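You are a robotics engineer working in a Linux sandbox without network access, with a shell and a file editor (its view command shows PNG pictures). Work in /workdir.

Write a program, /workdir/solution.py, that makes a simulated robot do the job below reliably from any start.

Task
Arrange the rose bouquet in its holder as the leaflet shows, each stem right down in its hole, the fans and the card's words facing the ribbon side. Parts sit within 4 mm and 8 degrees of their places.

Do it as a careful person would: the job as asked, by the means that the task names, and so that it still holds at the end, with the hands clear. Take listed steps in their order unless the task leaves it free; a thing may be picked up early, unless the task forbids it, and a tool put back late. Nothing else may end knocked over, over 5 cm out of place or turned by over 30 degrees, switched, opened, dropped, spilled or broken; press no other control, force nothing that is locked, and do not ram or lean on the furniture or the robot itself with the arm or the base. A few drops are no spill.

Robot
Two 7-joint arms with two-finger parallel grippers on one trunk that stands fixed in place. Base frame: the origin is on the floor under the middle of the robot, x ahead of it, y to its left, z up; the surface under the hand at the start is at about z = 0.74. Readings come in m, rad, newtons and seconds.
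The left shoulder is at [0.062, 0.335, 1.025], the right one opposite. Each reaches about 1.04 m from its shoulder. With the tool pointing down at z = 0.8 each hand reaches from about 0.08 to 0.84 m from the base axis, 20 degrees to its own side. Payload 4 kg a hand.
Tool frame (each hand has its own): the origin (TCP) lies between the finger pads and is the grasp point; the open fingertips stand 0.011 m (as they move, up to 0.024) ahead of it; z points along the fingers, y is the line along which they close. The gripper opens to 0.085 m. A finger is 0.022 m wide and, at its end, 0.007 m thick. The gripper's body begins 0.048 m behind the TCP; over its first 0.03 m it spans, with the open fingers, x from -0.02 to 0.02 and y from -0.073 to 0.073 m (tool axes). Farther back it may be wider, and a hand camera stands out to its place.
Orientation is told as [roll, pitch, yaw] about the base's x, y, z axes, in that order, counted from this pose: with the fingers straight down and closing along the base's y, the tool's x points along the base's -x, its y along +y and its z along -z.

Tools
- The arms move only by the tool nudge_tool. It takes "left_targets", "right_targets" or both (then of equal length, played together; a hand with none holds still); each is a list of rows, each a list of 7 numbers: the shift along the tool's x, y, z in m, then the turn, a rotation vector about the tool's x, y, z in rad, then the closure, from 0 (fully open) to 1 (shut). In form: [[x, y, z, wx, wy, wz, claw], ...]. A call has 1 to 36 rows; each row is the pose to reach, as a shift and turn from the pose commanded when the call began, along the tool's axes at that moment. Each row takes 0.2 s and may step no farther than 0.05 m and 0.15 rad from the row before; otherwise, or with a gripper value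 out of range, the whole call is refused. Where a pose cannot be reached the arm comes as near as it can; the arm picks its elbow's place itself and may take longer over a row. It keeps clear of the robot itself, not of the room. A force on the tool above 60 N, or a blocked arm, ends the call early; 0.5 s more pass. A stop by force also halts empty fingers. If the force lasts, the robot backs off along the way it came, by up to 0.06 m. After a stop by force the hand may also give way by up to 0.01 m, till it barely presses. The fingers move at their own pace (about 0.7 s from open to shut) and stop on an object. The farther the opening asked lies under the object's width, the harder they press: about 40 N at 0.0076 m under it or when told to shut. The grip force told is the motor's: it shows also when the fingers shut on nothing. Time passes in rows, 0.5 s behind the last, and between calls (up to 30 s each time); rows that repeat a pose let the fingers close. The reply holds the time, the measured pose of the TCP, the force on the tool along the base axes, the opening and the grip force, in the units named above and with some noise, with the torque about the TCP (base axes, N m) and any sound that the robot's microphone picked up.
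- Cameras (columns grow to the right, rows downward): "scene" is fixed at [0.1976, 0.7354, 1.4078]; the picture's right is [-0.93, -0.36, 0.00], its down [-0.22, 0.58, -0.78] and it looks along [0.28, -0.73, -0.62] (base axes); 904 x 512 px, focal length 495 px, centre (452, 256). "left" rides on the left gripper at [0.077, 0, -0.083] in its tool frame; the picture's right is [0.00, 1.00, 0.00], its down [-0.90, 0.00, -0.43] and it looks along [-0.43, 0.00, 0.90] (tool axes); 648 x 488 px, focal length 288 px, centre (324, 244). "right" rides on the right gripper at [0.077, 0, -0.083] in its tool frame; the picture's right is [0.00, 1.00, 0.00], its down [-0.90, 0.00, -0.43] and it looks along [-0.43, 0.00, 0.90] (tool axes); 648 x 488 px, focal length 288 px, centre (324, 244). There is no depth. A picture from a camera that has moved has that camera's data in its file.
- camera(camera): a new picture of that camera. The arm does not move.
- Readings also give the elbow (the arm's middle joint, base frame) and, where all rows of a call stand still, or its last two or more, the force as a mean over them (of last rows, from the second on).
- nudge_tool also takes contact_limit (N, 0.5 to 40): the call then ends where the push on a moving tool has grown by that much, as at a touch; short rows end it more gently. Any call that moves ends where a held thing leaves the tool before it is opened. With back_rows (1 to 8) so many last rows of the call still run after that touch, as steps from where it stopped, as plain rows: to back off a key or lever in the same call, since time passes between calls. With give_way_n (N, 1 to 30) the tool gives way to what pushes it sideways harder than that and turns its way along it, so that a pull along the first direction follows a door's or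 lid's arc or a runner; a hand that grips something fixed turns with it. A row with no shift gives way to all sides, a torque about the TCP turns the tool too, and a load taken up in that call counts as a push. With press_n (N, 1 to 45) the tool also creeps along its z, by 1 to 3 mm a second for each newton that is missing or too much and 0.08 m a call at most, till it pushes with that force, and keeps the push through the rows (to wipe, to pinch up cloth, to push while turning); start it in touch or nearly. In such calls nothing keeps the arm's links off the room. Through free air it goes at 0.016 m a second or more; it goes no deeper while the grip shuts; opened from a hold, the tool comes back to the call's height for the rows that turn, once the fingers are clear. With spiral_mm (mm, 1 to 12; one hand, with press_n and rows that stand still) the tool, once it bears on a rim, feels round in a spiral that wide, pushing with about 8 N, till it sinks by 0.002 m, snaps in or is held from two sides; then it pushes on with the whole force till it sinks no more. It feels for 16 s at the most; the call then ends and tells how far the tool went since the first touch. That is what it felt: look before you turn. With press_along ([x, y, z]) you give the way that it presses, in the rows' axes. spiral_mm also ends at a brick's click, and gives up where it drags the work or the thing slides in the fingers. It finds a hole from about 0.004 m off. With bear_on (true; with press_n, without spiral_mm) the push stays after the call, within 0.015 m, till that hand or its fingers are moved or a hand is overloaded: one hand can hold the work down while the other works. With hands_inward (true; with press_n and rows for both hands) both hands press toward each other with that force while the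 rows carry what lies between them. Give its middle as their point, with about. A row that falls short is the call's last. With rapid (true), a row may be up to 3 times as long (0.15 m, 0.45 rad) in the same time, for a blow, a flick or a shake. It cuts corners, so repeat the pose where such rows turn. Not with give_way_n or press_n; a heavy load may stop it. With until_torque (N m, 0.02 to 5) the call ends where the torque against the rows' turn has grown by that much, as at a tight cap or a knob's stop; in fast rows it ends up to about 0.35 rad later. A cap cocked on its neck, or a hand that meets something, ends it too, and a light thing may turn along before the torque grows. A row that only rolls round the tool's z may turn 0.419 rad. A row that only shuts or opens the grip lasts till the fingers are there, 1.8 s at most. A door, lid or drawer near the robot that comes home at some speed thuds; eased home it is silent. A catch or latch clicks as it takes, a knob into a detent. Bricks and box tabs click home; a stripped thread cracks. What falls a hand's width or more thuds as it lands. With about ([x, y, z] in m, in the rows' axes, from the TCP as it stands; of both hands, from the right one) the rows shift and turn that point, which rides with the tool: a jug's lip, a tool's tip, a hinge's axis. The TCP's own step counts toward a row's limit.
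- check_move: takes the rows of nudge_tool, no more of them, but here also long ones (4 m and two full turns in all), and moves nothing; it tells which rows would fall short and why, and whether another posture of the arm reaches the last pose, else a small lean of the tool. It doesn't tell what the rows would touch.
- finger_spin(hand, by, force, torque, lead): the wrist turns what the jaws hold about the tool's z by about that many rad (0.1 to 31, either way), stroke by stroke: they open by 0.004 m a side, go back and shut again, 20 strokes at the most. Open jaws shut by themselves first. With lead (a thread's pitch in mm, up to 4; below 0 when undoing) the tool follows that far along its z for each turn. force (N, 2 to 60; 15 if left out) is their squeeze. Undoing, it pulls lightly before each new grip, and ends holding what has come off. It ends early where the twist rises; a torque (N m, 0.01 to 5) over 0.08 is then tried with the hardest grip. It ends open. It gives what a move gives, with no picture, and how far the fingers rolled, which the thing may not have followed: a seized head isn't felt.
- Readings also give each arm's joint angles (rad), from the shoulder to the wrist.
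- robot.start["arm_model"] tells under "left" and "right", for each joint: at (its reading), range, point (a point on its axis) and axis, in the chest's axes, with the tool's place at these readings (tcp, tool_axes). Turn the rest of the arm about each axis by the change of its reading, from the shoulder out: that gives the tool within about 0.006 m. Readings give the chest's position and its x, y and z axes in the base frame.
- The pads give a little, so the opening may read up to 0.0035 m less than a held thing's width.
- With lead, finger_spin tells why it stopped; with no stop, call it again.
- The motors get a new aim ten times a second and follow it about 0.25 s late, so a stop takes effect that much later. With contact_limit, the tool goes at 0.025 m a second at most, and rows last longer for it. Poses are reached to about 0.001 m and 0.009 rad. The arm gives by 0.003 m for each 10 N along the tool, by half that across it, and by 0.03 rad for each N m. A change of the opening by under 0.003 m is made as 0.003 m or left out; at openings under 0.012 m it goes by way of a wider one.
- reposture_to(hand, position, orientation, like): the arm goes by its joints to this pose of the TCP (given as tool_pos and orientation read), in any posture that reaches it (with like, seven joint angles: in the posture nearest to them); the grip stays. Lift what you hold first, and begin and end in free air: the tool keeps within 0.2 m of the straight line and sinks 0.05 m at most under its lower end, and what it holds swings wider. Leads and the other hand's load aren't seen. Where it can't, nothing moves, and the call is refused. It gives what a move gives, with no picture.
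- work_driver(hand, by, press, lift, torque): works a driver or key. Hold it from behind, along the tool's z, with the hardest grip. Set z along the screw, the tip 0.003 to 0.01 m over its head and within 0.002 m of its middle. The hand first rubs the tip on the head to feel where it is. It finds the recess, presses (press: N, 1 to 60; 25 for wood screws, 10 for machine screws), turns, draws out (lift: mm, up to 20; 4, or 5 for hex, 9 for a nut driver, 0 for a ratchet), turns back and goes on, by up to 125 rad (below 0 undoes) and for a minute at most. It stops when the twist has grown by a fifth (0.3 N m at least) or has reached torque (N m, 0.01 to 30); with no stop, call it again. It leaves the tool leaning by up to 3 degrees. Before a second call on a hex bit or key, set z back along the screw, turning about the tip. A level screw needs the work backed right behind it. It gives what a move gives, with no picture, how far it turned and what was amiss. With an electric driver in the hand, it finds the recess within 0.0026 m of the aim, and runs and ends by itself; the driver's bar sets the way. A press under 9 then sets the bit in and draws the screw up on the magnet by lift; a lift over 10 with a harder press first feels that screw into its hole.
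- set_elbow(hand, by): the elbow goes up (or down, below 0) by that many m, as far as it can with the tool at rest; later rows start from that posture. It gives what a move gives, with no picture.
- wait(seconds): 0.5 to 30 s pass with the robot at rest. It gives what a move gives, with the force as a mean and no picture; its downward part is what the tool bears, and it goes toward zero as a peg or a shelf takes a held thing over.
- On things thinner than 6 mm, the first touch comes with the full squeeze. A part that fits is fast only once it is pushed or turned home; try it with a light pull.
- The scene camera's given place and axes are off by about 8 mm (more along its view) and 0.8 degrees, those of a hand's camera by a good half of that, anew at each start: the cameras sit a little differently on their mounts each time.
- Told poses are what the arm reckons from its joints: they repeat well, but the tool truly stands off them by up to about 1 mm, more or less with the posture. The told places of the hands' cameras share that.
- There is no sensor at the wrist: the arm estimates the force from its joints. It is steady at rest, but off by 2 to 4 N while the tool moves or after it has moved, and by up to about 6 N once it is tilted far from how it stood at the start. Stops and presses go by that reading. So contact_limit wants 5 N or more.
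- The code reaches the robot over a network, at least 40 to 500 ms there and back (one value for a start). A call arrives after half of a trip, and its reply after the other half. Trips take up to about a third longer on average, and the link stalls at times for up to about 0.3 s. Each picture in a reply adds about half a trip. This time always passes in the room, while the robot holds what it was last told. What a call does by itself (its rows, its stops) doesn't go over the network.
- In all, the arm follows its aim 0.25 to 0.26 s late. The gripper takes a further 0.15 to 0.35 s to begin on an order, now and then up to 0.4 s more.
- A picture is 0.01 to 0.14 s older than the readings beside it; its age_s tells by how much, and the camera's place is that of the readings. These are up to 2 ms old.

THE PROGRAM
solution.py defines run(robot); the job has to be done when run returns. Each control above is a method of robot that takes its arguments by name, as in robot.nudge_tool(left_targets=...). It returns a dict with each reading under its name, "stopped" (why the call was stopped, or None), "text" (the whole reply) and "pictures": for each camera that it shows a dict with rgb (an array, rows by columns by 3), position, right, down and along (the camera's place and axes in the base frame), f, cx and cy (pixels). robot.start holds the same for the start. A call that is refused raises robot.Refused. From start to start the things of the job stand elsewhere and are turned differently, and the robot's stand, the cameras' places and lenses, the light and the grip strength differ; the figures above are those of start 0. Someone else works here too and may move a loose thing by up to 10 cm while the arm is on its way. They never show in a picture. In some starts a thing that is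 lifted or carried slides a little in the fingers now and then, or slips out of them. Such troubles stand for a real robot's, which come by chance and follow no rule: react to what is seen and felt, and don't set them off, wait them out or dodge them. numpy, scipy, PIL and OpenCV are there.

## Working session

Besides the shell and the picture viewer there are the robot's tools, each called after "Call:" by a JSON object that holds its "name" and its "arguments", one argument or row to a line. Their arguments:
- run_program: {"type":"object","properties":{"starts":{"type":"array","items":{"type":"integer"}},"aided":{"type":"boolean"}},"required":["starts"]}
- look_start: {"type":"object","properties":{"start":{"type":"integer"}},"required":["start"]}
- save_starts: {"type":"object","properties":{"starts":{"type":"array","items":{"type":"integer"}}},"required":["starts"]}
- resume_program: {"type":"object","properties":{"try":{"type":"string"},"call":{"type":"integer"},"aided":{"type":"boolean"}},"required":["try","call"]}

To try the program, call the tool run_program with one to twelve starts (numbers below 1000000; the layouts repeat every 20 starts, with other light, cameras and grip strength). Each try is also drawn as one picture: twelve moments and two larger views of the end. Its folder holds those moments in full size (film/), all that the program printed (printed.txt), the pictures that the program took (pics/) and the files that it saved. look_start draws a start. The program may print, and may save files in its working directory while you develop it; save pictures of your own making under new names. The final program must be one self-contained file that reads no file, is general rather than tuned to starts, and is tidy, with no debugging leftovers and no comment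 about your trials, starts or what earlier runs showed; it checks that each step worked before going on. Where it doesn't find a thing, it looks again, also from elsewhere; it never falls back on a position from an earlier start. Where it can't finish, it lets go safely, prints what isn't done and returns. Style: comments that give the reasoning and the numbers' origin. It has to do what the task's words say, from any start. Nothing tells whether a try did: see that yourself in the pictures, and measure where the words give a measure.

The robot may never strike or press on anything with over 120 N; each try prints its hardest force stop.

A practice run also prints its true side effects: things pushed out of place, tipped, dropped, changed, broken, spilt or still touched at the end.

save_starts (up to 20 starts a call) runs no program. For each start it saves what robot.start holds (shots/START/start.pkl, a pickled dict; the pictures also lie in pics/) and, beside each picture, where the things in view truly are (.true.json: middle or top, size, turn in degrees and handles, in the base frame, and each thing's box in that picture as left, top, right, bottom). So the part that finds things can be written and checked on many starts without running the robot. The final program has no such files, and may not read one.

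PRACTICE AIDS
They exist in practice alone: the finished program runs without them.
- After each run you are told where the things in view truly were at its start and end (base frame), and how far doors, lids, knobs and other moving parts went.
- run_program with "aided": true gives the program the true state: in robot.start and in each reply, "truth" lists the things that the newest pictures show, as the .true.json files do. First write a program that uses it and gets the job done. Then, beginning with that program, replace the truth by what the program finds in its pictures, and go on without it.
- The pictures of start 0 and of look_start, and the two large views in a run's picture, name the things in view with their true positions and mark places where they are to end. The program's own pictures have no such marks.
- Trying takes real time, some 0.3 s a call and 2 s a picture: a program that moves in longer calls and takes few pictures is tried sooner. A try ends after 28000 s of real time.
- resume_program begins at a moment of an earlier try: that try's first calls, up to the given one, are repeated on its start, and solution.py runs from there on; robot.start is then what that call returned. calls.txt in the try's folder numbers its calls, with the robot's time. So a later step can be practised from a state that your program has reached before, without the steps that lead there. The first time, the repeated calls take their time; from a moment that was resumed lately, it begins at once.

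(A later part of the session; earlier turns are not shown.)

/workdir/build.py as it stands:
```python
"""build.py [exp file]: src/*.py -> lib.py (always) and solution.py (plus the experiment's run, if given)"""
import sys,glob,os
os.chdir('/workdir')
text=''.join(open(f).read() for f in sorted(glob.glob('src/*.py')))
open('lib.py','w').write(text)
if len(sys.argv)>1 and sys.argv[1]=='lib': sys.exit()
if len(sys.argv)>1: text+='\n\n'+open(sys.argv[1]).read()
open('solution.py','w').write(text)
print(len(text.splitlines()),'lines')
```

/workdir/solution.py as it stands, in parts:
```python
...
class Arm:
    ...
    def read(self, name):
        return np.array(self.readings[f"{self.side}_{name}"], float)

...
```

```bash
cd /workdir && cat src/e_survey.py
```

```text
# ----------------------------------------------------------------------------------------------
# Finding the things in a set of pictures
# ----------------------------------------------------------------------------------------------

WOOD_TINT = np.array([0.18, -0.28])      # the table's log(red / green) and log(blue / green) in white light
NEUTRAL = 128                            # evidence is kept in bytes, from 0 (against) to 255 (for)
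STEM_AXES = np.array([frame(way) for way in sphere(1500)])      # 5 degrees apart


def ramp(values, zero, one):
    return np.clip((values - zero) / (one - zero), 0, 1)


def tints(view):
    """log(red / green), log(blue / green) and the brightness: the first two don't change in a shadow."""
    light = cv2.GaussianBlur(view.rgb.astype(np.float32), (0, 0), 0.7) + 4
    red, green, blue = cv2.split(np.log(light))
    return red - green - view.arm.cast[0], blue - green - view.arm.cast[1], light.max(2)


def balance(arm, views):
    """Finds the camera's colour cast from the table, which fills most of each picture."""
    arm.cast, found = np.zeros(2, np.float32), []
    for view in views:
        red, blue, bright = (part[:280] for part in tints(view))
        wood = (red > 0.05) & (red < 0.45) & (blue < -0.13) & (blue > -0.7) & (bright > 100) & (bright < 245)
        if wood.sum() > 5000:
            found.append([np.median(red[wood]), np.median(blue[wood])])
    if found:
        arm.cast = (np.median(found, 0) - WOOD_TINT).astype(np.float32)


def cover(view, solids, margin):
    """The pixels that the solids cover, and a margin round them."""
    mask, to_camera = np.zeros(view.rgb.shape[:2], np.uint8), inverse(view.place)
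    for solid in solids:
        points = solid.skin(max(solid.half.min() * 0.7, solid.half.max() / 6) if solid.is_round else 0.06)
        points = points[carry(to_camera, points)[:, 2] > 0.02]
        if len(points) > 2:
            cv2.fillConvexPoly(mask, cv2.convexHull(np.round(view.project(points)).astype(np.int32)), 1)
    return cv2.dilate(mask, np.ones((2 * margin + 1,) * 2, np.uint8)) > 0


def colour_evidence(view):
    """For each colour a map of what each pixel says about a thing of that colour being in line with it.

    Bare wood speaks against it. Another colour does so only weakly, since that may be a thing in front.
    """
    red, blue, bright = tints(view)
    lit = ramp(bright, 14, 30)
    pale = ramp(np.abs(red - 0.03), 0.13, 0.08) * ramp(blue, -0.19, -0.11) * ramp(bright, 30, 50)
    green = ramp(red, 0.06, -0.16) * ramp(blue, -0.1, -0.2) * lit
    shares = {
        "green": green,
        "sage": green * ramp(blue, -0.52, -0.36),
        "red": ramp(red, 0.8, 1.4) * lit,
        "crimson": ramp(red, 0.3, 0.5) * ramp(blue, -0.4, -0.25) * lit,
        "pink": ramp(blue - 0.15 * red, -0.12, 0) * ramp(red, 0.06, 0.16) * ramp(red, 1.1, 0.8) * ramp(bright, 35, 55),
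        "white": pale,
        "gold": ramp(blue + red, -0.22, -0.5) * ramp(red, -0.08, 0.02) * lit,
    }
    wood = ramp(red, 0, 0.1) * ramp(red, 0.55, 0.4) * ramp(blue, -0.1, -0.17) * ramp(bright, 25, 45)
    against = np.maximum(wood, 0.3)
    maps = {colour: share - (1 - share) * against for colour, share in shares.items()}
    maps["wood"] = 2 * ramp(blue - red, -0.26, -0.36) * wood - np.maximum(wood, ramp(blue - red, -0.36, -0.26))
    pine = np.log(bright) - 2 * blue             # the rails are lighter and yellower than their board
    maps["pine"] = wood * np.clip(3 * (pine - cv2.blur(pine * wood, (45, 45)) / (cv2.blur(wood, (45, 45)) + 1e-3)), -1, 1)
    hidden = cover(view, view.robot_parts, 7)
    return {colour: (NEUTRAL + 127 * layer * ~hidden).astype(np.uint8) for colour, layer in maps.items()}


def change_evidence(views):
    """For pictures from a camera that stood still: maps of what is in one of them and not in most others."""
    logs = np.log(np.array([cv2.GaussianBlur(view.rgb, (0, 0), 0.6) for view in views], np.float32) + 12)
    changes = logs - np.median(logs, 0)
    changes -= np.median(changes[:, ::8, ::8], (1, 2), keepdims=True)      # the exposure may differ
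    return [{"change": (255 * ramp(length(change), 0.1, 0.45)).astype(np.uint8)} for change in changes]


class Survey:
    """Pictures of one state of the table. A thing is where its marks meet their colours in all of them."""

    def __init__(self, views, maps=None):
        self.views = views
        self.maps = maps or [colour_evidence(view) for view in views]
        self.blurred = {}
        self.random = np.random.default_rng(0)

    def of(self, thing, solids):
        """The part of the survey that has a free sight of the thing past these solids."""
        chosen = [n for n, view in enumerate(self.views) if view.sees(thing.middle, solids)
                  and (thing.kind not in (CARD, FAN) or abs(unit(view.eye - thing.middle) @ thing.place[:3, 1]) > 0.15)]
        return Survey([self.views[n] for n in chosen], [self.maps[n] for n in chosen])

    def confine(self, table):
        """Leaves only what is seen against the table: walls and floor are as pale as a white rose."""
        top = Solid.box((0.004, TABLE_DEPTH - 0.01), (0.01, TABLE_WIDTH - 0.01), (0, 0.001)).at(table.place)
        self.blurred = {}
        for view, maps in zip(self.views, self.maps):
            beyond = ~cover(view, [top], 0)
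            for layer in maps.values():
                layer[beyond] = NEUTRAL

    def explain(self, solids, colours, margin=2, hides_wood=False):
        """Takes what a known thing shows out of the evidence, so that nothing else is built on it."""
        self.blurred = {}
        for view, maps in zip(self.views, self.maps):
            mask = np.flatnonzero(cover(view, solids, margin))
            for colour, layer in maps.items():
                part = layer.ravel()[mask]
                known = NEUTRAL if colour in colours else np.maximum(part, NEUTRAL)
                layer.ravel()[mask] = known if hides_wood else np.where(part < 50, part, known)

    def sample(self, colour, blur, points, lowest=0):
        """The evidence at the points (two leading axes), from -1 to 1, for each view that has them in it."""
        points, votes = points.astype(np.float32), [np.full(points.shape[:2], NEUTRAL, np.uint8)]
        probes = points.reshape(-1, 3)[::points.size // 300 + 1]
        for number, view in enumerate(self.views):
            if view.shows(probes).any():
                key = number, colour, blur, lowest
                if key not in self.blurred:
                    self.blurred[key] = cv2.GaussianBlur(np.maximum(self.maps[number][colour], lowest), (0, 0), blur)
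                votes.append(cv2.remap(self.blurred[key], view.project(points), None, cv2.INTER_LINEAR, borderValue=NEUTRAL))
        return (np.array(votes, np.float32) - NEUTRAL) / 127

    def rate(self, marks, blur, places):
        """How well each pose suits a thing with these marks: the sum of the views' votes."""
        total = sum(abs(weight) for _, weight, _ in marks)
        return np.concatenate([sum(weight * self.sample(colour, blur, carry(part, points)).mean(2).sum(0)
                                   for colour, weight, points in marks)
                               for part in np.array_split(places, len(places) // 1500 + 1)]) / total

    def agreement(self, marks, place):
        """How far the pixels that say anything about the thing are for it, from -1 to 1."""
        votes = [(weight, self.sample(colour, 0.3, carry(place[None], points))) for colour, weight, points in marks]
        said = sum(abs(weight) * (np.abs(vote).mean((1, 2)).sum() + 0.3) for weight, vote in votes)
        return float(sum(weight * vote.mean((1, 2)).sum() for weight, vote in votes) / said)

    def refine(self, kind, place, shift, twist, marks=None, about=None):
        """Climbs from a pose to the best one near by. `shift` and `twist` are the first steps along
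        and about the base's axes; a zero keeps that freedom fixed."""
        marks, about = marks or kind.marks, kind.middle if about is None else about
        spread = np.diag(np.r_[np.ones(3) * shift, np.ones(3) * twist])
        for blur in [2.5] * 4 + [1] * 7:
            steps = self.random.normal(size=(100, 6)) @ spread
            steps[0] = 0
            pivot = carry(place, about)
            places = pose(pivot + steps[:, :3], turn(steps[:, 3:])) @ shifted(place, -pivot)
            best = steps[np.argsort(self.rate(marks, blur, places))[-12:]]
            step = best.mean(0)
            place = pose(pivot + step[:3], turn(step[3:])) @ shifted(place, -pivot)
            sizes, ways = np.linalg.eigh(0.35 * spread.T @ spread + 0.65 * best.T @ best / len(best))
            spread = (ways * np.sqrt(np.maximum(sizes, 0))).T
        return Thing(kind, place, self.agreement(marks[:kind.telling], place))

    def best_of(self, fits, marks=None):
        if not fits:
            return None
        return fits[np.argmax(self.rate(marks or fits[0].kind.marks, 1, np.array([fit.place for fit in fits])))]

    def peaks(self, colour, heights, blur, apart, count):
        """The points within the arms' reach where most pictures agree on a colour. Votes against
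        count little here: they would drown thin things."""
        points = lattice(np.arange(0.2, 0.88, 0.007), np.arange(-0.8, 0.72, 0.007), heights)
        strength = np.concatenate([self.sample(colour, blur, part[None], 90).sum(0)[0]
                                   for part in np.array_split(points, len(points) // 20000 + 1)])
        points, strength, found = points[strength > 0], strength[strength > 0], []
        while len(points) and len(found) < count:
            found.append(points[np.argmax(strength)])
            keep = length(points - found[-1]) > apart
            points, strength = points[keep], strength[keep]
        return np.reshape(found, (-1, 3))

    def find_level(self, kind, spots, yaws, blur):
        """The best fit of a thing that stands level, from a search over these spots and turns."""
        if not len(spots):
            return None
        places = pose(spots[:, None], turn(np.outer(yaws, Z))).reshape(-1, 4, 4)
        coarse = [(colour, weight, points[::len(points) // 20 + 1]) for colour, weight, points in kind.marks]
        ratings, fits = self.rate(coarse, blur, places), []
        for _ in range(4):
            best = places[np.argmax(ratings)]
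            fits.append(self.refine(kind, best, [0.006, 0.006, 0], [0, 0, 0.05]))
            ratings[(length(places[:, :3, 3] - best[:3, 3]) < 0.03) & (places[:, :3, 0] @ best[:3, 0] > 0.9)] = -np.inf
        return self.best_of(fits)

    def stood(self, thing, holes):
        """The thing fitted anew with its tip in the hole under it, or None if it can't be standing in one."""
        gaps = length(holes + thing.kind.middle - thing.middle)
        if gaps.min() > 0.022:
            return None
        place = pose(holes[np.argmin(gaps)], frame(Z, thing.place[:3, 0]))
        return replace(self.refine(thing.kind, place, 0, [0.03, 0.03, 0.05], about=0 * Z), standing=True)

    def directions(self, thing, marks, heads=()):
        """Poses of a flower round its middle, and their ratings. Its stem can't run into the table
        or through one of the other heads."""
        places = pose(thing.middle - STEM_AXES @ thing.kind.middle, STEM_AXES)
        ratings = self.rate(marks, 1.5, places) - 20 * (places[:, 2, 3] < TABLE - 0.006)
        for head in heads:
            ratings -= 5 * (length(carry(places, np.outer([0.02, 0.04, 0.06], Z)) - head).min(1) < 0.016)
        return places, ratings

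    def slide(self, thing):
        """The best pose along the thing's own axis, with either end first."""
        flips = [thing.place, thing.place @ pose(thing.kind.size * Z, turn(np.pi * X))]
        places = np.vstack([flip @ pose(np.outer(np.arange(-0.09, 0.09, 0.003), Z)) for flip in flips])
        return places[np.argmax(self.rate(thing.kind.marks, 1.5, places))]

    def refit(self, thing, heads=()):
        """A part that is known roughly, fitted anew."""
        kind = thing.kind
        if thing.standing:
            return self.stood(replace(thing, place=pose(thing.place[:3, 3], frame(Z, thing.place[:3, 0]))), thing.place[None, :3, 3])
        fits = [self.refine(kind, thing.place, 0.003, 0.04)]
        if kind in ROSES:
            places, ratings = self.directions(fits[0], kind.marks[1:], heads)
            fits.append(self.refine(kind, places[np.argmax(ratings)], 0.001, 0.03))
        elif kind is EUCALYPTUS:
            fits.append(self.refine(kind, self.slide(fits[0]), 0.002, 0.02))
        return self.best_of(fits)

    # ---- the single things; each finder returns its best guess, and the score tells how good it is

    def find_table(self):
        spots = lattice(np.arange(0.1, 0.42, 0.01), np.arange(-1, -0.55, 0.01), TABLE)
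        return self.find_level(TABLE_TOP, spots, np.arange(-6, 7, 2) * DEG, 4)

    def find_leaflet(self):
        spots = lattice(np.arange(0.45, 0.9, 0.012), np.arange(-0.3, 0.3, 0.03), TABLE)
        return self.find_level(LEAFLET, spots, np.arange(-40, 41, 4) * DEG, 4)

    def find_rack(self):
        spots = lattice(np.arange(0.3, 0.7, 0.009), np.arange(-0.52, -0.05, 0.02), TABLE)
        return self.find_level(RACK, spots, np.arange(-24, 25, 4) * DEG, 3)

    def find_holder(self):
        spots = self.peaks("crimson", TABLE + 0.02, 22, 0.03, 10)
        spots = (spots[:, None] * [1, 1, 0] + lattice([-0.01, 0.01], [-0.01, 0.01], TABLE)).reshape(-1, 3)
        return self.find_level(HOLDER, spots, np.arange(0, 360, 6) * DEG, 4)

    def find_card(self, holes):
        places = pose(holes[:, None], turn(np.outer(np.arange(-180, 0, 8) * DEG, Z)))
        ratings = np.array([self.rate(CARD.marks, 3, row) for row in places])
        return self.best_of([self.stood(Thing(CARD, places[n, np.argmax(ratings[n])]), holes)
                             for n in np.argsort(ratings.max(1))[-5:]])

    def find_fan(self):
        """Both sides of a fan look alike; the one toward the robot is taken as its front."""
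        spots = self.peaks("crimson", BOARD + 0.16, 3, 0.009, 300)
        found = self.find_level(FAN, spots - 0.16 * Z, np.arange(-180, 0, 10) * DEG, 2.5)
        return found and replace(self.refine(FAN, found.place, [0.002, 0.002, 0], 0.03), standing=True)

    def find_heads(self, kind, count, holes):
        """Rose heads of a colour. Each one is taken out of the evidence before the next is sought."""
        colour = kind.marks[0][0]
        ball = [(colour, 1, sphere(40) * 0.0165 + kind.middle), (colour, 0.3, sphere(8) * 0.007 + kind.middle)]
        spots = self.peaks(colour, np.arange(0.758, 0.92, 0.009), 5, 0.014, 12 * count)
        places, heads = pose(spots - kind.middle), []
        for _ in range(min(count, len(spots))):
            best = places[np.argsort(self.rate(ball, 1, places))[-2:]]
            head = self.best_of([self.refine(kind, place, 0.004, 0, ball) for place in best], ball)
            if head.certain and head.middle[2] > TABLE + 0.008:
                heads.append(self.stood(head, holes) or head)
                # Where the light is strong, a pink head looks white.
                self.explain([Solid.rod(0.0195, 0.078, 0.110).at(head.place)], {colour, "white"}, 0)
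        return heads

    def find_stems(self, heads):
        """Gives each head its stem. The clearest stem is settled first and is then no other's."""
        roses, middles = [], np.array([head.middle for head in heads])
        while heads:
            guesses = [self.directions(head, head.kind.marks[1:], middles[length(middles - head.middle) > 0]) for head in heads]
            best = int(np.argmax([ratings.max() for _, ratings in guesses]))
            head, (places, ratings) = heads[best], guesses[best]
            roses.append(replace(head, place=self.refine(head.kind, places[np.argmax(ratings)], 0, 0.03, head.kind.marks[1:]).place))
            self.explain(roses[-1].solids()[:2], {"green", "sage"}, 0)
            heads = heads[:best] + heads[best + 1:]
        return roses

    def find_sprig(self, holes):
        fits = []
        for spot in self.peaks("sage", np.arange(0.755, 0.95, 0.009), 3, 0.025, 4):
            places, ratings = self.directions(Thing(EUCALYPTUS, pose(spot - EUCALYPTUS.middle)), EUCALYPTUS.marks)
            fits.append(self.refit(Thing(EUCALYPTUS, places[np.argmax(ratings)])))
        found = self.best_of(fits)
        if found and abs(found.axis[2]) > 0.95:       # it can be upright only in a hole
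            return self.stood(Thing(EUCALYPTUS, pose([*found.middle[:2], BOARD])), holes) or found
        return found

    def find_upright_strip(self, kind, holes):
        """A strip by the row of holes in its top."""
        own, best, found = np.array(STRIP_HOLES[kind]), 1.5, None
        for (a, b), (first, second) in itertools.product(itertools.combinations(holes, 2), itertools.combinations(own, 2)):
            if abs(second - first - length(b - a)) < 0.002:
                gaps = length((a + np.outer(own - first, unit(b - a)))[:, None] - holes)
                met = gaps.min(1) < 0.004
                along, middle = np.polyfit(own[met], holes[gaps.argmin(1)[met]], 1)
                place = pose(middle, frame(Z - along * along[2], along))
                # A part of a longer row has holes where this strip would have none.
                on_it = (np.abs(carry(inverse(place), holes)) < [0.115, 0.005, 0.005]).all(1).sum()
                score = self.agreement(kind.marks, place)
                merit = 2 * met.sum() - on_it + 6 * (score - 0.8)
                if merit > best and middle[2] - kind.size > TABLE - 0.005:
                    best, found = merit, Thing(kind, place, score)
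        return found

    def find_toppled_strip(self, kind):
        """A strip by its outline: lying level on any face if that fits, or else leaning on something."""
        centre, half = kind.solids[0].place[:3, 3], kind.solids[0].half
        spots = self.peaks("green", np.arange(0.762, 0.86, 0.012), 7, 0.012, 30)
        if not len(spots):
            return None
        fits, yaws = [], spun(np.arange(0, 180, 8) * DEG)
        coarse = [(colour, weight, points[::4]) for colour, weight, points in kind.marks]
        for up, height in zip(np.eye(3), half):
            places = pose(np.array([[*spot[:2], ground + height] for spot in spots for ground in (TABLE, BOARD)]))
            places = (places[:, None] @ yaws @ pose(axes=frame(up).T) @ pose(-centre)).reshape(-1, 4, 4)
            fits.append(self.refine(kind, places[np.argmax(self.rate(coarse, 3, places))], [0.008, 0.008, 0.002], [0, 0, 0.06], about=centre))
        leaning = (pose(spots[:4])[:, None] @ pose(axes=Rotation.random(800, 0).as_matrix()) @ pose(-centre)).reshape(-1, 4, 4)
        starts = [fit.place for fit in fits] + list(leaning[np.argsort(self.rate(coarse, 3, leaning))[-3:]])
        level = self.best_of(fits)
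        free = self.best_of([self.refine(kind, self.refine(kind, place, 0.008, 0.15, about=centre).place, 0.002, 0.04, about=centre)
                             for place in starts])
        fit = free if free.score > level.score + 0.05 else level
        # Its top is the face that shows holes; if none does, it is the lowest one.
        rolls = np.arange(0, 2 * np.pi, np.pi / 2 if half[1] == half[2] else np.pi)
        places = fit.place @ pose(centre, turn(np.outer(rolls, X))) @ pose(-centre)
        votes = -1.5 * places[:, 2, 2]
        for view in self.views:
            holes, dots = view.project(carry(places, np.outer(STRIP_HOLES[kind], X))), dark_dots(view)
            facing = np.einsum("ni,ni->n", unit(view.eye - places[:, :3, 3]), places[:, :3, 2]) > 0.1
            votes += facing * (length(holes[:, :, None] - dots).min(2, initial=99) < 6).sum(1)
        return replace(fit, place=places[np.argmax(votes)])

    def words_in_front(self, card):
        """Above zero if the card's words are on the side that this pose takes for its front, below
        zero if they are on the other. They vary the brightness by a tenth and more; its back is blank."""
        points, vote = carry(card, lattice(np.linspace(-0.018, 0.018, 24), 0, np.linspace(0.129, 0.151, 14))), 0
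        for view in self.views:
            facing = unit(points.mean(0) - view.eye) @ card[:3, 1]
            if abs(facing) > 0.25 and view.sees(points.mean(0), []):
                grey = cv2.remap(view.rgb[..., 1], view.project(points[None].astype(np.float32)), None, cv2.INTER_LINEAR)
                vote += facing * np.clip(grey.std() / (grey.mean() + 1) - 0.05, -0.04, 0.04)
        return vote

    def find_held(self, kind, hold, grip):
        """The pose of a held part from its bare stem, in maps of change. It can only have pivoted in the grip."""
        seen = min(kind.bare - 0.006, 0.08)
        marks = [("change", 1, sleeve(0, 0.005, seen, 6)), ("change", -0.6, sleeve(0.006, 0.002, seen - 0.005, 6)),
                 ("change", 0.2, sleeve(0, 0.001, 0.006, 1)), ("change", -0.2, sleeve(0, -0.006, -0.001, 1))]
        pivot = (grip.place[2, 3] + grip.place[2, 2] * 0.01) * Z
        twists = turn(lattice(np.arange(-12, 13, 1.5), np.arange(-45, 46, 1.5), 0) * DEG)
        places = pose(carry(hold, pivot), twists) @ shifted(hold, -carry(hold, pivot))
        best = places[np.argmax(self.rate(marks[:2], 2, places))]
        slides = best @ pose(np.outer(np.arange(-0.02, 0.02, 0.002), Z))
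        best = slides[np.argmax(self.rate(marks, 1, slides))]
        for shift, twist in ((0.0015, 0.03), (0.0005, 0.01)):
            best = self.refine(kind, best, shift, twist, marks, seen / 2 * Z).place
        # Every picture must show the stem end at the same point.
        before, beyond = (self.sample("change", 0.7, carry(best[None], sleeve(0, *span, 1))).mean((1, 2)) > 0
                          for span in ((0.003, 0.009), (-0.009, -0.003)))
        # The stem tells nothing of the turn about itself; the pads set that.
        place = pose(best[:3, 3], frame(best[:3, 2], hold[:3, 0]))
        return Thing(kind, place, self.agreement(marks[:1], place) * (before.sum() >= len(self.views) - 1 and not beyond.any()))

    def holes(self):
        """The places of the dark dots on green that three or more pictures agree on."""
        rays = []
        for view, maps in zip(self.views, self.maps):
            dots = dark_dots(view)
            round_about = cv2.blur(maps["green"], (13, 13))[dots[:, 1].astype(int), dots[:, 0].astype(int)]
            rays.append(view.rays(dots[round_about > 200]))
        eyes, guesses = np.array([view.eye for view in self.views]), [np.zeros((0, 3))]
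        for i, k in itertools.combinations(range(len(eyes)), 2):
            a, b = np.repeat(rays[i], len(rays[k]), 0), np.tile(rays[k], (len(rays[i]), 1))
            normal = np.cross(a, b)
            reach = (np.cross(eyes[k] - eyes[i], b) * normal).sum(1) / np.maximum(length(normal), 0.01) ** 2
            points = eyes[i] + a * reach[:, None]
            meet = (np.abs(unit(normal) @ (eyes[k] - eyes[i])) < 0.002) & (length(normal) > 0.2)
            guesses.append(points[meet & (points[:, 2] > TABLE) & (points[:, 2] < 0.9)])
        guesses, found = np.vstack(guesses), []
        while len(guesses):
            misses = [np.c_[length(np.cross((guesses - eye)[:, None], ways)), np.ones(len(guesses))]
                      for eye, ways in zip(eyes, rays)]
            support = np.maximum(1 - (np.array([miss.min(1) for miss in misses]) / 0.0025) ** 2, 0)
            best = np.argmax(support.sum(0))
            if support[:, best].sum() < 2.3:
                break
            seen = [(n, np.argmin(misses[n][best])) for n in np.flatnonzero(support[:, best])]
            found.append(meeting_point([eyes[n] for n, _ in seen], [rays[n][m] for n, m in seen]))
            for n, m in seen:
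                rays[n] = np.delete(rays[n], m, 0)
            guesses = guesses[support.sum(0) >= 2.3]
        return np.reshape(found, (-1, 3))


def find_held_strip(view, kind, hold):
    """The pose of a held strip from its holes, in a picture of the holding hand that is placed in the
    tool's frame. The strip can only have slid and pivoted between the pads."""
    holes, dots = np.outer(STRIP_HOLES[kind], X), dark_dots(view)

    def misses(moves):
        """Each hole's distance from the nearest dot in pixels, and the move's size, which counts a little."""
        places = pose(moves[..., :1] * X + moves[..., 1:2] * Z, turn(moves[..., 2:] * Y)) @ hold
        gaps = length(view.project(carry(places, holes))[..., None, :] - dots).min(-1, initial=8)
        return np.concatenate([gaps, moves / [0.01, 0.01, 0.2]], -1), places

    moves = lattice(np.arange(-0.02, 0.0201, 0.001), np.arange(-0.016, 0.0121, 0.001), np.arange(-26, 27, 2) * DEG)
    best = moves[np.argmin(length(misses(moves)[0]))]
    gaps, place = misses(least_squares(lambda move: misses(move)[0], best, x_scale=[0.001, 0.001, 0.02]).x)
    return Thing(kind, place, float((gaps[:len(holes)] < 5).sum() >= 2))


def meeting_point(eyes, rays):
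    """The point nearest to all these sight lines."""
    across = np.eye(3) - np.einsum("ni,nj->nij", rays, rays)
    return np.linalg.lstsq(across.sum(0), np.einsum("nij,nj->i", across, eyes), rcond=None)[0]


def dark_dots(view):
    """The centres of small dark spots that are lighter on all sides: holes, 2 to 5 pixels in radius."""
    grey = view.rgb[..., 1].astype(np.float32) + 4
    core = cv2.GaussianBlur(grey, (0, 0), 1.2)
    ground = cv2.morphologyEx(cv2.GaussianBlur(grey, (0, 0), 0.8), cv2.MORPH_CLOSE,
                              cv2.getStructuringElement(cv2.MORPH_ELLIPSE, (15, 15)))
    depth = 1 - core / ground
    labels, _ = ndimage.label(depth > 0.5 * np.maximum(cv2.dilate(depth, np.ones((9, 9))), 0.3))
    dots = []
    for number, (rows, columns) in enumerate(ndimage.find_objects(labels), 1):
        inside = min(rows.start, columns.start) > 3 and rows.stop < len(grey) - 3 and columns.stop < grey.shape[1] - 3
        high, wide = rows.stop - rows.start, columns.stop - columns.start
        if not inside or min(high, wide) < 2 or max(high, wide) > min(14, 2.5 * min(high, wide)):
            continue
        window = np.s_[rows.start - 2:rows.stop + 2, columns.start - 2:columns.stop + 2]
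        peak = depth[window][labels[window] == number].max()
        if peak > 0.25 and np.isin(labels[window], (0, number)).all():
            row, column = ndimage.center_of_mass(np.maximum(depth[window] - 0.3 * peak, 0))
            dots.append([columns.start - 2 + column, rows.start - 2 + row])
    return np.reshape(dots, (-1, 2))
```

```bash
cd /workdir && cat src/h_plan.py
```

```text
# ----------------------------------------------------------------------------------------------
# Choosing the part, the arm and the grip
# ----------------------------------------------------------------------------------------------

APPROACH = 0.06       # the fingers come and go along their own line over this distance
HOVER = 0.03          # a part begins its way down this far over what stands round its place
EASY = 1.2            # a plan of this cost is taken without a search for a better one
DETOUR = 2.5          # the cost of laying a flower down and gripping it anew


@dataclass(eq=False)
class Visit:
    """The tool's pose at a thing, with the straight ways to it and away from it."""
    tool: np.ndarray
    way_in: np.ndarray     # from that pose to where the way in begins
    way_out: np.ndarray
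    posture: np.ndarray    # where the way in begins
    cost: float


@dataclass(eq=False)
class Plan:
    arm: Arm
    part: Thing
    grip: Grip
    pick: Visit
    slot: Slot             # None if the part is only to be laid down where it can be gripped better
    cost: float


def skin_gaps(skins, tools, solids, enough):
    return np.min([clearance(carry(tools, skin), solids, enough) for skin in skins], 0)


def assess(arm, tools, way_in, way_out, opening, solids):
    """What it costs to visit each of these poses, and the postures to begin with. Poses that are out
    of reach, or that leave too little room, cost infinitely much."""
    costs, postures = np.zeros(len(tools)), np.zeros((len(tools), 7))
    ways = [np.broadcast_to(way, (len(tools), 3)) for way in (way_in, way_out)]
    wrists = carry(tools, -0.31 * Z)
    chosen = np.flatnonzero((tools[:, 2, 2] < -0.15) & (length(wrists - arm.shoulder) < 0.74))
    near = [solid for solid in solids if len(chosen) and solid.distance(tools[chosen, :3, 3]).min() < 0.42]
    # The fingers need 1 mm and would like 6; the hand, farther from what was looked at, 5 and 15.
    for skins, least, ample in ((finger_skins(opening), 0.001, 0.006), (HAND_SKINS, 0.005, 0.015)):
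        gaps = np.full(len(tools), ample)
        for shift in [0 * ways[0]] + [share * way for way in ways for share in (0.15, 0.4, 0.7, 1)]:
            if len(chosen):
                gaps[chosen] = np.minimum(gaps[chosen], skin_gaps(skins, shifted(tools, shift)[chosen], near, ample))
                chosen = chosen[gaps[chosen] > least]
        costs += 1.5 * ((ample - gaps) / (ample - least)) ** 2
    if len(chosen):
        postures[chosen], reached = arm.solve(shifted(tools, ways[0])[chosen])
        chosen = chosen[reached]
    angles = postures.copy()
    for shift in (0 * ways[0], ways[1]):
        if len(chosen):
            ends, reached = arm.converge(shifted(tools, shift)[chosen], angles[chosen], 10)
            room = clearance(arm.link_points(ends), solids, 0.1) - LINK_RADIUS
            sound = reached & (room > 0.01) & (np.abs(ends - angles[chosen]).max(1) < 0.7)
            angles[chosen] = ends
            # A wrist that is nearly straight, or an elbow, makes the joints race in a straight move.
            costs[chosen] += ramp(np.abs(ends[:, 5]), 0.5, 0.15) + 0.3 * ramp(ends[:, 3], 0.7, 0.4)
            chosen = chosen[sound]
    costs += 0.1 * np.abs(postures[:, 4]) + 0.03 * np.abs(postures[:, 6]) + 0.5 * (postures[:, 5] < 0)
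    return np.where(np.isin(np.arange(len(tools)), chosen), costs, np.inf), postures


def best_visits(arm, grips, tools, way_in, way_out, openings, solids, surcharge=0.0):
    """The best visit with each grip, of its row of tool poses. A way of None leads along the fingers."""
    visits = {}
    ways = [-APPROACH * tools[..., :3, 2] if way is None else np.broadcast_to(way, tools.shape[:2] + (3,))
            for way in (way_in, way_out)]
    for opening in sorted(set(openings)):
        rows = np.flatnonzero(np.equal(openings, opening))
        costs, postures = assess(arm, tools[rows].reshape(-1, 4, 4), *(way[rows].reshape(-1, 3) for way in ways), opening, solids)
        costs = costs.reshape(len(rows), -1) + np.broadcast_to(surcharge, tools.shape[:2])[rows]
        for row, cost, posture in zip(rows, costs, postures.reshape(len(rows), -1, 7)):
            best = np.argmin(cost)
            if np.isfinite(cost[best]):
                visits[grips[row]] = Visit(tools[row, best], ways[0][row, best], ways[1][row, best], posture[best], cost[best])
    return visits


def way_up(part, solids):
    """The shift that takes the part out from among its neighbours, and a cost for brushing them."""
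    if part.standing or part.kind in STRIPS:
        return 0.07 * Z, 0.0
    shifts = 0.07 * unit([Z + lean * heading(azimuth) for lean in (0, 0.5, 1) for azimuth in np.arange(8) * np.pi / 4])
    skin = np.vstack([solid.skin(0.006) for solid in part.solids()])
    points = skin + shifts[:, None, None] * np.linspace(0.15, 1, 7)[:, None, None]
    costs = 100 * (0.003 - clearance(points, solids, 0.003)).mean(1) + 4 * length(shifts[:, :2])
    return shifts[np.argmin(costs)], costs.min()


class Planner:
    def __init__(self, cell):
        self.cell, self.scene = cell, cell.scene
        self.failures = []     # tool poses at which a pick came to nothing
        self.slack = 0.0       # by how much the hand may nudge other flowers aside in a pick

    def picks(self, arm, part, grips):
        yielding = [other for other in self.scene.loose if other is not part and other.kind not in STRIPS]
        solids = self.scene.solids(part, *yielding) + [solid.grown(-self.slack) for other in yielding for solid in other.solids()]
        if not part.standing and part.kind not in STRIPS:
            # What the part lies on may not be known, so the fingers stay above its lowest point.
            lowest = min(solid.skin(0.01)[:, 2].min() for solid in part.solids())
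            solids.append(Solid.rod(0.03, [*part.middle[:2], TABLE - 0.01], [*part.middle[:2], lowest - 0.004]))
        lift, brush = way_up(part, solids)
        tools = part.place @ spun(np.array(part.kind.turns)) @ np.array([grip.place for grip in grips])[:, None]
        surcharge = np.full(tools.shape[:2], brush)
        for failure in self.failures:
            alike = np.einsum("...ij,ij->...", tools[..., :3, 1:3], failure[:3, 1:3]) / 2
            surcharge += ramp(alike, 0.85, 1) * (length(tools[..., :3, 3] - failure[:3, 3]) < 0.015)
        return best_visits(arm, grips, tools, None, lift, [grip.opening for grip in grips], solids, surcharge)

    def seats(self, arm, slot, grips, holds):
        """Visits to a slot, for the part held in these ways."""
        goal, solids = self.scene.goal(slot), self.scene.solids()
        turns = np.arange(8) * np.pi / 4 if slot.in_rack else np.array(slot.kind.turns)
        tools = goal @ spun(turns) @ inverse(np.array(holds))[:, None]
        lowest = goal[2, 3] - (0 if slot.depth else slot.kind.size)
        tops = [part.place[2, 3] + part.kind.size for part in self.scene.parts()
                if part.kind in ROSES and part.standing and length(part.middle - goal[:3, 3]) < 0.2]
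        rise = max(tops + [TABLE + 0.075, lowest + slot.depth]) + HOVER - lowest
        return best_visits(arm, grips, tools, rise * Z, None, [grip.release for grip in grips], solids)

    def nearer_first(self, point):
        return sorted((self.cell.left, self.cell.right), key=lambda arm: length(arm.shoulder - point))

    def direct(self, parts, slots, arms=None):
        """The best way to take one of the parts straight to one of the slots, or None."""
        best, seats = None, {}
        for part in parts:
            for arm in arms or self.nearer_first(part.middle):
                if best and best.cost < EASY:
                    return best
                grips = [grip for grip in part.kind.grips if grip.final]
                picks = self.picks(arm, part, grips)
                for slot in slots:
                    if not picks or slot.kind is not part.kind:
                        continue
                    if (arm, slot) not in seats:
                        seats[arm, slot] = self.seats(arm, slot, grips, [inverse(grip.place) for grip in grips])
                    for grip in picks.keys() & seats[arm, slot].keys():
                        # A row is best filled from its middle, so that one side is always free.
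                        cost = grip.cost + picks[grip].cost + seats[arm, slot][grip].cost + 5 * abs(slot.mouth[0])
                        if not best or cost < best.cost:
                            best = Plan(arm, part, grip, picks[grip], slot, cost)
        return best

    def beds(self, arm, kind, grip, hold, near):
        """Visits that put a part down on the open table, each with the pose that it then lies in."""
        table, holder = self.scene.table, self.scene.holder
        spots = carry(table.place, lattice(np.arange(0.11, 0.6, 0.03), np.arange(0.16, 1.4, 0.03), 0))
        things = self.scene.solids(table) + table.solids()[1:] + [Solid.rod(0.17, *carry(holder.place, np.outer([0, 0.1], Z)))]
        rooms = clearance(spots[:, None] + 0.06 * Z, things, 0.15)
        costs = length(spots - near) + 2 * np.abs(length((spots - arm.shoulder)[:, :2]) - 0.5) - 8 * rooms
        solids, skins = self.scene.solids(), [solid.skin(0.02) for solid in kind.solids]
        for _ in range(5 * bool(kind.beds)):
            spot = spots[np.argmin(costs)]
            costs[length(spots - spot) < 0.08] = np.inf
            place = pose(spot) @ spun(np.arctan2(*(arm.shoulder - spot)[1::-1]))
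            releases, rests = (place @ np.array([getattr(bed, name) for bed in kind.beds]) for name in ("release", "rest"))
            gaps = skin_gaps(skins, rests, things, 0.04)
            surcharge = [bed.cost for bed in kind.beds] + np.where(gaps > 0.01, 2 * ramp(gaps, 0.04, 0.01), np.inf)
            tools = shifted(releases[:, None] @ spun(np.array(kind.turns)) @ inverse(hold), 0.002 * Z)
            visits = best_visits(arm, range(len(tools)), tools, 0.05 * Z, None, [grip.release] * len(tools), solids, surcharge[:, None])
            for number in sorted(visits, key=lambda number: visits[number].cost)[:3]:
                yield visits[number], Thing(kind, rests[number])

    def bed(self, arm, near):
        """The best of these for the load: one from which it can go straight to its slot."""
        kind, best = arm.load.kind, (np.inf, None, None)
        slots = [slot for slot in self.scene.open_slots() if slot.kind is kind]
        for visit, part in self.beds(arm, kind, arm.grip, arm.hold, near):
            onward = self.direct([part], [slot for slot in slots if slot.step == slots[0].step])
            best = min(best, (visit.cost + (onward.cost if onward else 10), visit, part), key=lambda option: option[0])
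            if best[0] < DETOUR + 1:
                break
        return best[1:]

    def detour(self, part):
        """The best way to move a part to where it can be gripped better, or is out of the way; or None."""
        if not part.kind.beds:
            plan = self.direct([part], self.scene.parking(part.kind))
            return plan and replace(plan, cost=plan.cost + DETOUR)
        plans = [Plan(arm, part, grip, pick, None, grip.cost + pick.cost + DETOUR * (1 + part.laid) + 2 * rank)
                 for rank, arm in enumerate(self.nearer_first(part.middle - 0.1 * Y))
                 for grip, pick in self.picks(arm, part, part.kind.grips).items()]
        best = None
        # A flower that is held from its top can't be laid flat.
        for plan in sorted(plans, key=lambda plan: plan.cost + 2 * (part.kind not in STRIPS and abs(plan.grip.place[2, 2]) > 0.8))[:8]:
            if not best or plan.cost < best.cost - 0.5:
                visit, _ = next(self.beds(plan.arm, part.kind, plan.grip, inverse(plan.grip.place), part.middle), (None, None))
                if visit and (not best or plan.cost + visit.cost < best.cost):
                    best = replace(plan, cost=plan.cost + visit.cost)
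        return best

    def choose(self, parts, slots):
        """The next move toward filling one of the slots with one of the parts, or None."""
        def gap(other):
            return clearance(np.vstack([solid.skin(0.02) for part in parts for solid in part.solids()])[None], other.solids(), 1)[0]

        plan = None
        for self.slack in (0, 0.004, 0.009) if parts else ():
            plan = self.direct(sorted(parts, key=lambda part: not part.standing), slots)
            if not plan or plan.cost > DETOUR + 1:
                detours = [self.detour(part) for part in parts if part.kind.beds]
                plan = min(filter(None, [plan] + detours), key=lambda plan: plan.cost, default=None)
            if not plan:
                # None of them can be gripped, so what is nearest to them is taken away.
                others = [other for other in self.scene.loose if other not in parts and other.laid < 2 and gap(other) < 0.08]
                plan = next(filter(None, map(self.detour, sorted(others, key=gap))), None)
            if plan:
                break
        self.slack = 0.0
        return plan

    def station(self, arm, watcher, raised):
        """Where to show the load to the other hand's camera, with nothing between them: four tool poses
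        a quarter turn apart, the posture for the first of them, and the watcher's posture."""
        kind, side, solids = arm.load.kind, np.sign(arm.shoulder[1]), self.scene.solids()
        load = np.vstack([solid.skin(0.02) for solid in arm.load.solids(arm.hold)])
        swept = [Solid.rod(length(load[:, :2]).max() + 0.02, 0, load[:, 2].max()), Solid.rod(0.09, -0.08, 0.02), Solid.rod(0.125, -0.17, -0.08)]
        swept_skin = np.vstack([solid.skin(0.03) for solid in swept])
        # Well in from the table's edge, which a part that slips out should not roll over.
        ahead = max(self.scene.table.place[0, 3] + 0.13, 0.38) + np.arange(0, 0.13, 0.04)
        heights = TABLE + 0.13 + raised + load[:, 2].max() + np.arange(0, 0.16, 0.025)
        spots = pose(lattice(ahead, side * np.arange(0.1, 0.45, 0.05), heights), TOOL_AT_REST)
        spots = spots[clearance(carry(spots, swept_skin), solids, 0.03) > 0.02]
        costs = 3 * spots[:, 2, 3] + length(spots[:, :2, 3] - [0.46, 0.22 * side])
        for spot in spots[np.argsort(costs)[::9][:20]]:
            tip, target = (carry(spot, carry(arm.hold, along * Z)[2] * Z) for along in (0, min(kind.bare / 2, 0.04)))
            azimuth = np.arctan2(*(watcher.shoulder + 0.2 * X - target)[1::-1])
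            blocked = solids + [solid.at(spot) for solid in swept + HAND_SOLIDS[-1:]]
            lookout = self.cell.viewpoint(watcher, target, azimuth, 8 * DEG, 0.25, blocked)
            if lookout is None:
                continue
            # Seen end on, a slanting stem would hide behind its head: it is shown at 45 degrees to the sight line.
            eye = carry(watcher.forward(lookout)[0][0], CAMERA_PLACE)
            sight = unit((eye - target) * [1, 1, 0])
            wide = length(arm.hold[:2, 3]) + 0.03
            stems = tip + lattice(np.linspace(-wide, wide, 7), 0, [-0.015, 0.01, 0.04]) @ frame(Z, np.cross(Z, sight)).T
            if any(solid.grown(0.005).hides(eye, stems).any() for solid in solids):
                continue
            places = shifted(spot, np.outer([-0.024, -0.008, 0.008, 0.024], np.cross(Z, sight)))
            postures = arm.converge(places, self.cell.resting_posture(arm), 30)[0]
            postures[:, 6] = np.sign(arm.angles[6] or 1) * np.array([3, 1, -1, -3]) * np.pi / 4
            facing = arm.forward(postures[0])[0][0, :3, 0]
            offset = np.arctan2(np.cross(sight, facing)[2], sight @ facing) % (np.pi / 2) - np.pi / 4
            postures[:, 6] += np.clip(offset, -0.4, 0.4) * -np.sign(arm.forward(postures[0])[2][0, 6, 2])
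            tools = arm.forward(postures)[0]
            if (length(tools[:, :3, 3] - places[:, :3, 3]) < 0.002).all():
                return tools, postures[0], lookout
        raise Setback(f"no place to look at the {kind.name} in the hand")
```

```bash
cd /workdir && cat src/i_hands.py src/j_job.py
```

```text
# ----------------------------------------------------------------------------------------------
# Handling one part
# ----------------------------------------------------------------------------------------------

TOUCH = 6.0            # N: the force reading wanders by up to 4 N while the arm moves
HOME = 0.005           # a part that is stopped this near the bottom has reached it
BEYOND = 0.010         # one that goes this far past the bottom has missed its place
ENTERED = 0.013        # a stem that is this deep is in its hole, and not just in the rim
CREEP = 0.0012         # per row: a stop comes 0.25 s late, and each further mm pushes with 3 N more


def ring(radius, count):
    return [radius * heading(2 * np.pi * n / count) for n in range(count)]


class Hands:
    def __init__(self, cell, planner):
        self.cell, self.scene, self.planner = cell, cell.scene, planner

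    def check_load(self, arm):
        if not arm.holds_something():
            raise Setback(f"the {arm.load.kind.name} is no longer in the {arm.side} hand")

    def feel(self, arm, goal, last=0.012):
        """Goes straight to a pose, slowly over the last stretch, and stops at a touch. Returns how far short it ends."""
        way = arm.tool[:3, 3] - goal[:3, 3]
        stopped = length(way) > last + 0.002 and arm.glide(shifted(goal, last * unit(way)), 0.004, contact_limit=TOUCH)
        stopped = stopped or arm.glide(goal, 1.5 * CREEP, contact_limit=TOUCH)
        return length(arm.tool[:3, 3] - goal[:3, 3]) if stopped else 0.0

    def pick(self, plan):
        arm, part, grip, visit = plan.arm, plan.part, plan.grip, plan.pick
        arm.set_opening(grip.opening)
        self.cell.travel(arm, visit.posture)
        arm.glide(shifted(visit.tool, visit.way_in))
        if not self.scene.still_there(part, self.cell.snap(arm)):
            part.score = 0
            raise Setback(f"the {part.kind.name} is no longer where it was seen")
        part.score = 0         # whatever happens from here on may shift it
        short = self.feel(arm, visit.tool)
        if short < 0.004:
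            arm.glide(shifted(arm.tool, unit(visit.way_in) * 0.001 * (short > 0)))
            arm.set_opening(0)
        if short >= 0.004 or not arm.holds_something() or not 0.45 * grip.width < arm.width < grip.width + 0.004:
            fault = "the fingers met something on their way to" if short >= 0.004 else f"the fingers shut to {arm.width * 1000:.0f} mm on"
            arm.set_opening(grip.opening)
            arm.glide(shifted(arm.tool, visit.way_in), 0.01)
            self.planner.failures.append(visit.tool)
            raise Setback(f"{fault} the {part.kind.name}")
        self.scene.loose.remove(part)
        arm.load, arm.grip, arm.hold = part, grip, inverse(grip.place)
        arm.glide(shifted(arm.tool, visit.way_out), 0.005)
        self.check_load(arm)

    def gauge_strip(self, arm):
        view = self.cell.snap(arm)
        view.told = inverse(arm.tool) @ view.told
        found = find_held_strip(view, arm.load.kind, inverse(arm.grip.place))
        if not found.certain:
            raise Setback(f"the holes of the {arm.load.kind.name} are not to be seen in the hand")
        arm.hold = found.place

    def gauge_stem(self, arm, raised):
        """Measures how the stem sits in the fingers.

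        The other hand's camera stands still while the wrist spins in quarter turns, so its own error
        cancels. The hand steps aside each time: the stem is what differs between the pictures.
        """
        kind, watcher = arm.load.kind, self.cell.other(arm)
        tools, posture, lookout = self.planner.station(arm, watcher, raised)
        self.cell.travel(arm, posture)
        self.cell.travel(watcher, lookout, make_way=False)
        views = []
        for tool in tools:
            arm.glide(tool)
            self.check_load(arm)
            view = self.cell.snap(watcher)
            view.told = inverse(arm.tool) @ view.told
            views.append(view)
        found = Survey(views, change_evidence(views)).find_held(kind, arm.hold, arm.grip)
        if not found.certain:
            raise Setback(f"the stem of the {kind.name} is not to be seen in the hand")
        arm.hold = found.place

    def let_go(self, arm, visit):
        part, arm.load = arm.load, None
        arm.set_opening(arm.grip.release)
        arm.glide(shifted(arm.tool, visit.way_out), 0.006)
        return part

    def sink(self, arm, slot, down):
        """Lowers the load from just over its slot. Returns how far short of the bottom it is held up."""
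        depth = slot.depth or STRIP_DEPTHS[slot.kind]
        touched = (arm.glide(shifted(down, (depth - 0.012) * Z), CREEP, contact_limit=TOUCH)
                   or arm.glide(shifted(down, -BEYOND * Z), 1.5 * CREEP, contact_limit=TOUCH + 2))
        if touched and HOME < (arm.tool - down)[2, 3] < slot.depth - ENTERED:      # it rubs in its hole
            touched = arm.glide(shifted(down, -BEYOND * Z), CREEP, contact_limit=2 * TOUCH)
        self.check_load(arm)
        return (arm.tool - down)[2, 3] if touched else -np.inf

    def seat(self, arm, slot, visit):
        """Sets the load into its slot. Where it meets the rim, it is lifted and tried a little aside:
        sliding it over the foam would turn it in the fingers."""
        base = self.scene.rack if slot.in_rack else self.scene.holder
        self.cell.travel(arm, visit.posture)
        self.check_load(arm)
        if self.scene.follow(Survey([self.cell.snap(arm)]), base):
            raise Setback(f"the {base.kind.name} is no longer where it was seen")
        place, over = visit.tool @ arm.hold, ((slot.depth or STRIP_DEPTHS[slot.kind]) + 0.007) * Z
        for number, aside in enumerate([0 * Z] + (ring(0.0025, 6) + ring(0.0045, 5) if slot.depth else ring(0.0015, 4))):
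            if not slot.depth:
                self.gauge_strip(arm)
            down = shifted(place @ inverse(arm.hold), aside)
            if not number and self.feel(arm, shifted(down, over), 0) > 0.005:
                break
            arm.glide(shifted(down, over))
            short = self.sink(arm, slot, down)
            # A stem that is well in its hole is let go: pulled out again, it could lift the foam with it.
            if -BEYOND < short < max(HOME, slot.depth - ENTERED):
                arm.glide(shifted(arm.tool, 0.001 * Z))
                return replace(self.let_go(arm, visit), place=place, standing=True, score=1.0)
            arm.glide(shifted(arm.tool, (over - (arm.tool - down)[:3, 3]) * Z), 0.004)
            if short < 0:
                break
        arm.glide(shifted(visit.tool, visit.way_in), 0.005)
        raise Setback(f"the {slot.name} did not go down")

    def lay_down(self, arm, near):
        visit, lying = self.planner.bed(arm, near)
        if not visit:
            raise Setback(f"no place to lay the {arm.load.kind.name} down")
        self.cell.travel(arm, visit.posture)
        self.check_load(arm)
        self.feel(arm, shifted(visit.tool, -0.002 * Z), 0.02)
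        return replace(lying, laid=self.let_go(arm, visit).laid)


# ----------------------------------------------------------------------------------------------
# The job
# ----------------------------------------------------------------------------------------------

MOST_SETBACKS = 25


@dataclass
class Errand:
    """What is to become of the part in the hand."""
    slot: Slot
    origin: np.ndarray
    attempts: int = 0


class Job:
    def __init__(self, robot):
        self.cell = Cell(robot)
        self.scene, self.planner = self.cell.scene, Planner(self.cell)
        self.hands = Hands(self.cell, self.planner)
        self.surveys = 0
        self.survey_due = True
        self.errand = None
        self.inspector = None      # the arm that has measured the holder since it was last touched

    def survey_table(self):
        """Pictures of the whole table, from other sides each time."""
        views, phase = [], 0.2 + 0.4 * self.surveys
        self.surveys += 1
        for arm, middle in ((self.cell.right, [0.49, -0.28, 0.78]), (self.cell.left, [0.46, 0.24, 0.78])):
            own = self.cell.look(arm, overview(np.array(middle), phase))
            if not self.scene.holder:
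                calibrate(arm, own)
                balance(arm, own)
            views += own
        self.scene.find_furniture(views)
        self.scene.take_stock(self.scene.survey(views), list(self.scene.loose))
        self.survey_due = False

    def inspect(self, arm, slot):
        """Measures the holder with the camera of the arm that will fill it, and checks what is in it."""
        for _ in range(3):
            target = carry(self.scene.holder.place, slot.mouth * [0.6, 0.5, 1])
            survey = Survey(self.cell.look(arm, self.cell.round_about(arm, target, 73 * DEG, 0.24, 3)))
            if not self.scene.follow(survey, self.scene.holder):
                break
        seen = self.scene.measure_holes(survey)
        self.inspector = arm
        for filled in self.scene.slots:
            if filled.part and self.scene.check_slot(survey, filled, seen) is False:
                filled.part, self.survey_due = None, True
                raise Setback(f"the {filled.name} is not in its place")

    def look_closely(self, arm, part):
        count, slope = (3, 62 * DEG) if part.standing or part.kind in STRIPS else (4, 58 * DEG)
        target = part.middle if part.standing else carry(part.place, part.kind.middle * 0.7)
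        views = self.cell.look(arm, self.cell.round_about(arm, target, slope, 0.25, count))
        survey = self.scene.survey(views)
        if length(self.scene.rack.middle - target) < 0.2:
            self.scene.follow(survey, self.scene.rack)
        self.scene.take_stock(survey, [other for other in self.scene.loose if length(other.middle - part.middle) < 0.12])
        return [other for other in self.scene.loose if other.certain and length(other.middle - part.middle) < 0.12]

    def next_plan(self):
        """A plan whose part, and whose slot, the acting arm has just seen for itself."""
        seen = {}
        for _ in range(8):
            slots = [slot for slot in self.scene.open_slots() if slot.step == self.scene.open_slots()[0].step]
            parts = [part for part in self.scene.loose if any(slot.kind is part.kind for slot in slots)]
            doubted = [part for part in parts if not part.certain and part not in seen]
            parts = [part for part in parts if part.certain]
            plan = None if doubted else self.planner.choose([part for part in parts if seen.get(part)] or parts, slots)
            if doubted:
                arm = self.planner.nearer_first(doubted[0].middle)[0]
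                seen = {doubted[0]: None, **dict.fromkeys(self.look_closely(arm, doubted[0]), arm)}
            elif not plan:
                self.survey_due = True
                raise Setback(f"no part for the {slots[0].name} " + ("can be gripped" if parts else "is to be seen"))
            elif plan.slot in self.scene.slots and self.inspector is not plan.arm:
                self.inspect(plan.arm, plan.slot)
                seen = dict.fromkeys(self.look_closely(plan.arm, plan.part), plan.arm)
            elif seen.get(plan.part) is not plan.arm:
                seen = dict.fromkeys(self.look_closely(plan.arm, plan.part), plan.arm)
            else:
                return plan
        raise Setback("the parts don't look the same from one look to the next")

    def take_next(self):
        plan = self.next_plan()
        self.errand = Errand(plan.slot, plan.part.middle)
        self.hands.pick(plan)

    def deliver(self, arm):
        """Brings the load to its slot. If that keeps failing it is put down, to be gripped anew."""
        errand, kind = self.errand, arm.load.kind
        self.hands.check_load(arm)
        errand.attempts += 1
        if errand.attempts > 3 and kind.beds:
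            errand.slot = None
        slot = errand.slot
        if not slot:
            part = self.hands.lay_down(arm, errand.origin)
        else:
            if self.inspector is not arm and not slot.in_rack:
                self.inspect(arm, slot)
            if slot.depth:
                self.hands.gauge_stem(arm, 0.04 * (errand.attempts - 1))
            else:
                self.hands.gauge_strip(arm)
            visit = self.planner.seats(arm, slot, [arm.grip], [arm.hold]).get(arm.grip)
            if not visit:
                errand.attempts = 3
                raise Setback(f"the {slot.name} can't be set in as it is held")
            self.inspector = None
            part = self.hands.seat(arm, slot, visit)
        if slot in self.scene.slots:
            slot.part = part
        else:
            self.scene.loose.append(replace(part, laid=part.laid + 1))

    def do(self):
        self.cell.unfold()
        setbacks = 0
        while setbacks < MOST_SETBACKS:
            try:
                loaded = [arm for arm in (self.cell.left, self.cell.right) if arm.load]
                if loaded:
                    self.deliver(loaded[0])
                elif self.survey_due:
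                    self.survey_table()
                elif self.scene.open_slots():
                    self.take_next()
                elif not self.inspector:
                    self.inspect(self.planner.nearer_first(self.scene.holder.middle)[0], self.scene.slots[1])
                else:
                    break
            except Setback as setback:
                print(setback)
                setbacks += 1
                for arm in (self.cell.left, self.cell.right):
                    if arm.load and not arm.holds_something():
                        arm.load, self.inspector, self.survey_due = None, None, True
        for arm in (self.cell.left, self.cell.right):
            self.cell.rest(arm)
        for slot in self.scene.open_slots():
            print(f"Not done: the {slot.name}")


def run(robot):
    Job(robot).do()
```

```bash
cd /workdir && python3 build.py exp/debug.py && python3 -c "import ast;ast.parse(open('solution.py').read())"
```

```text
2251 lines
```

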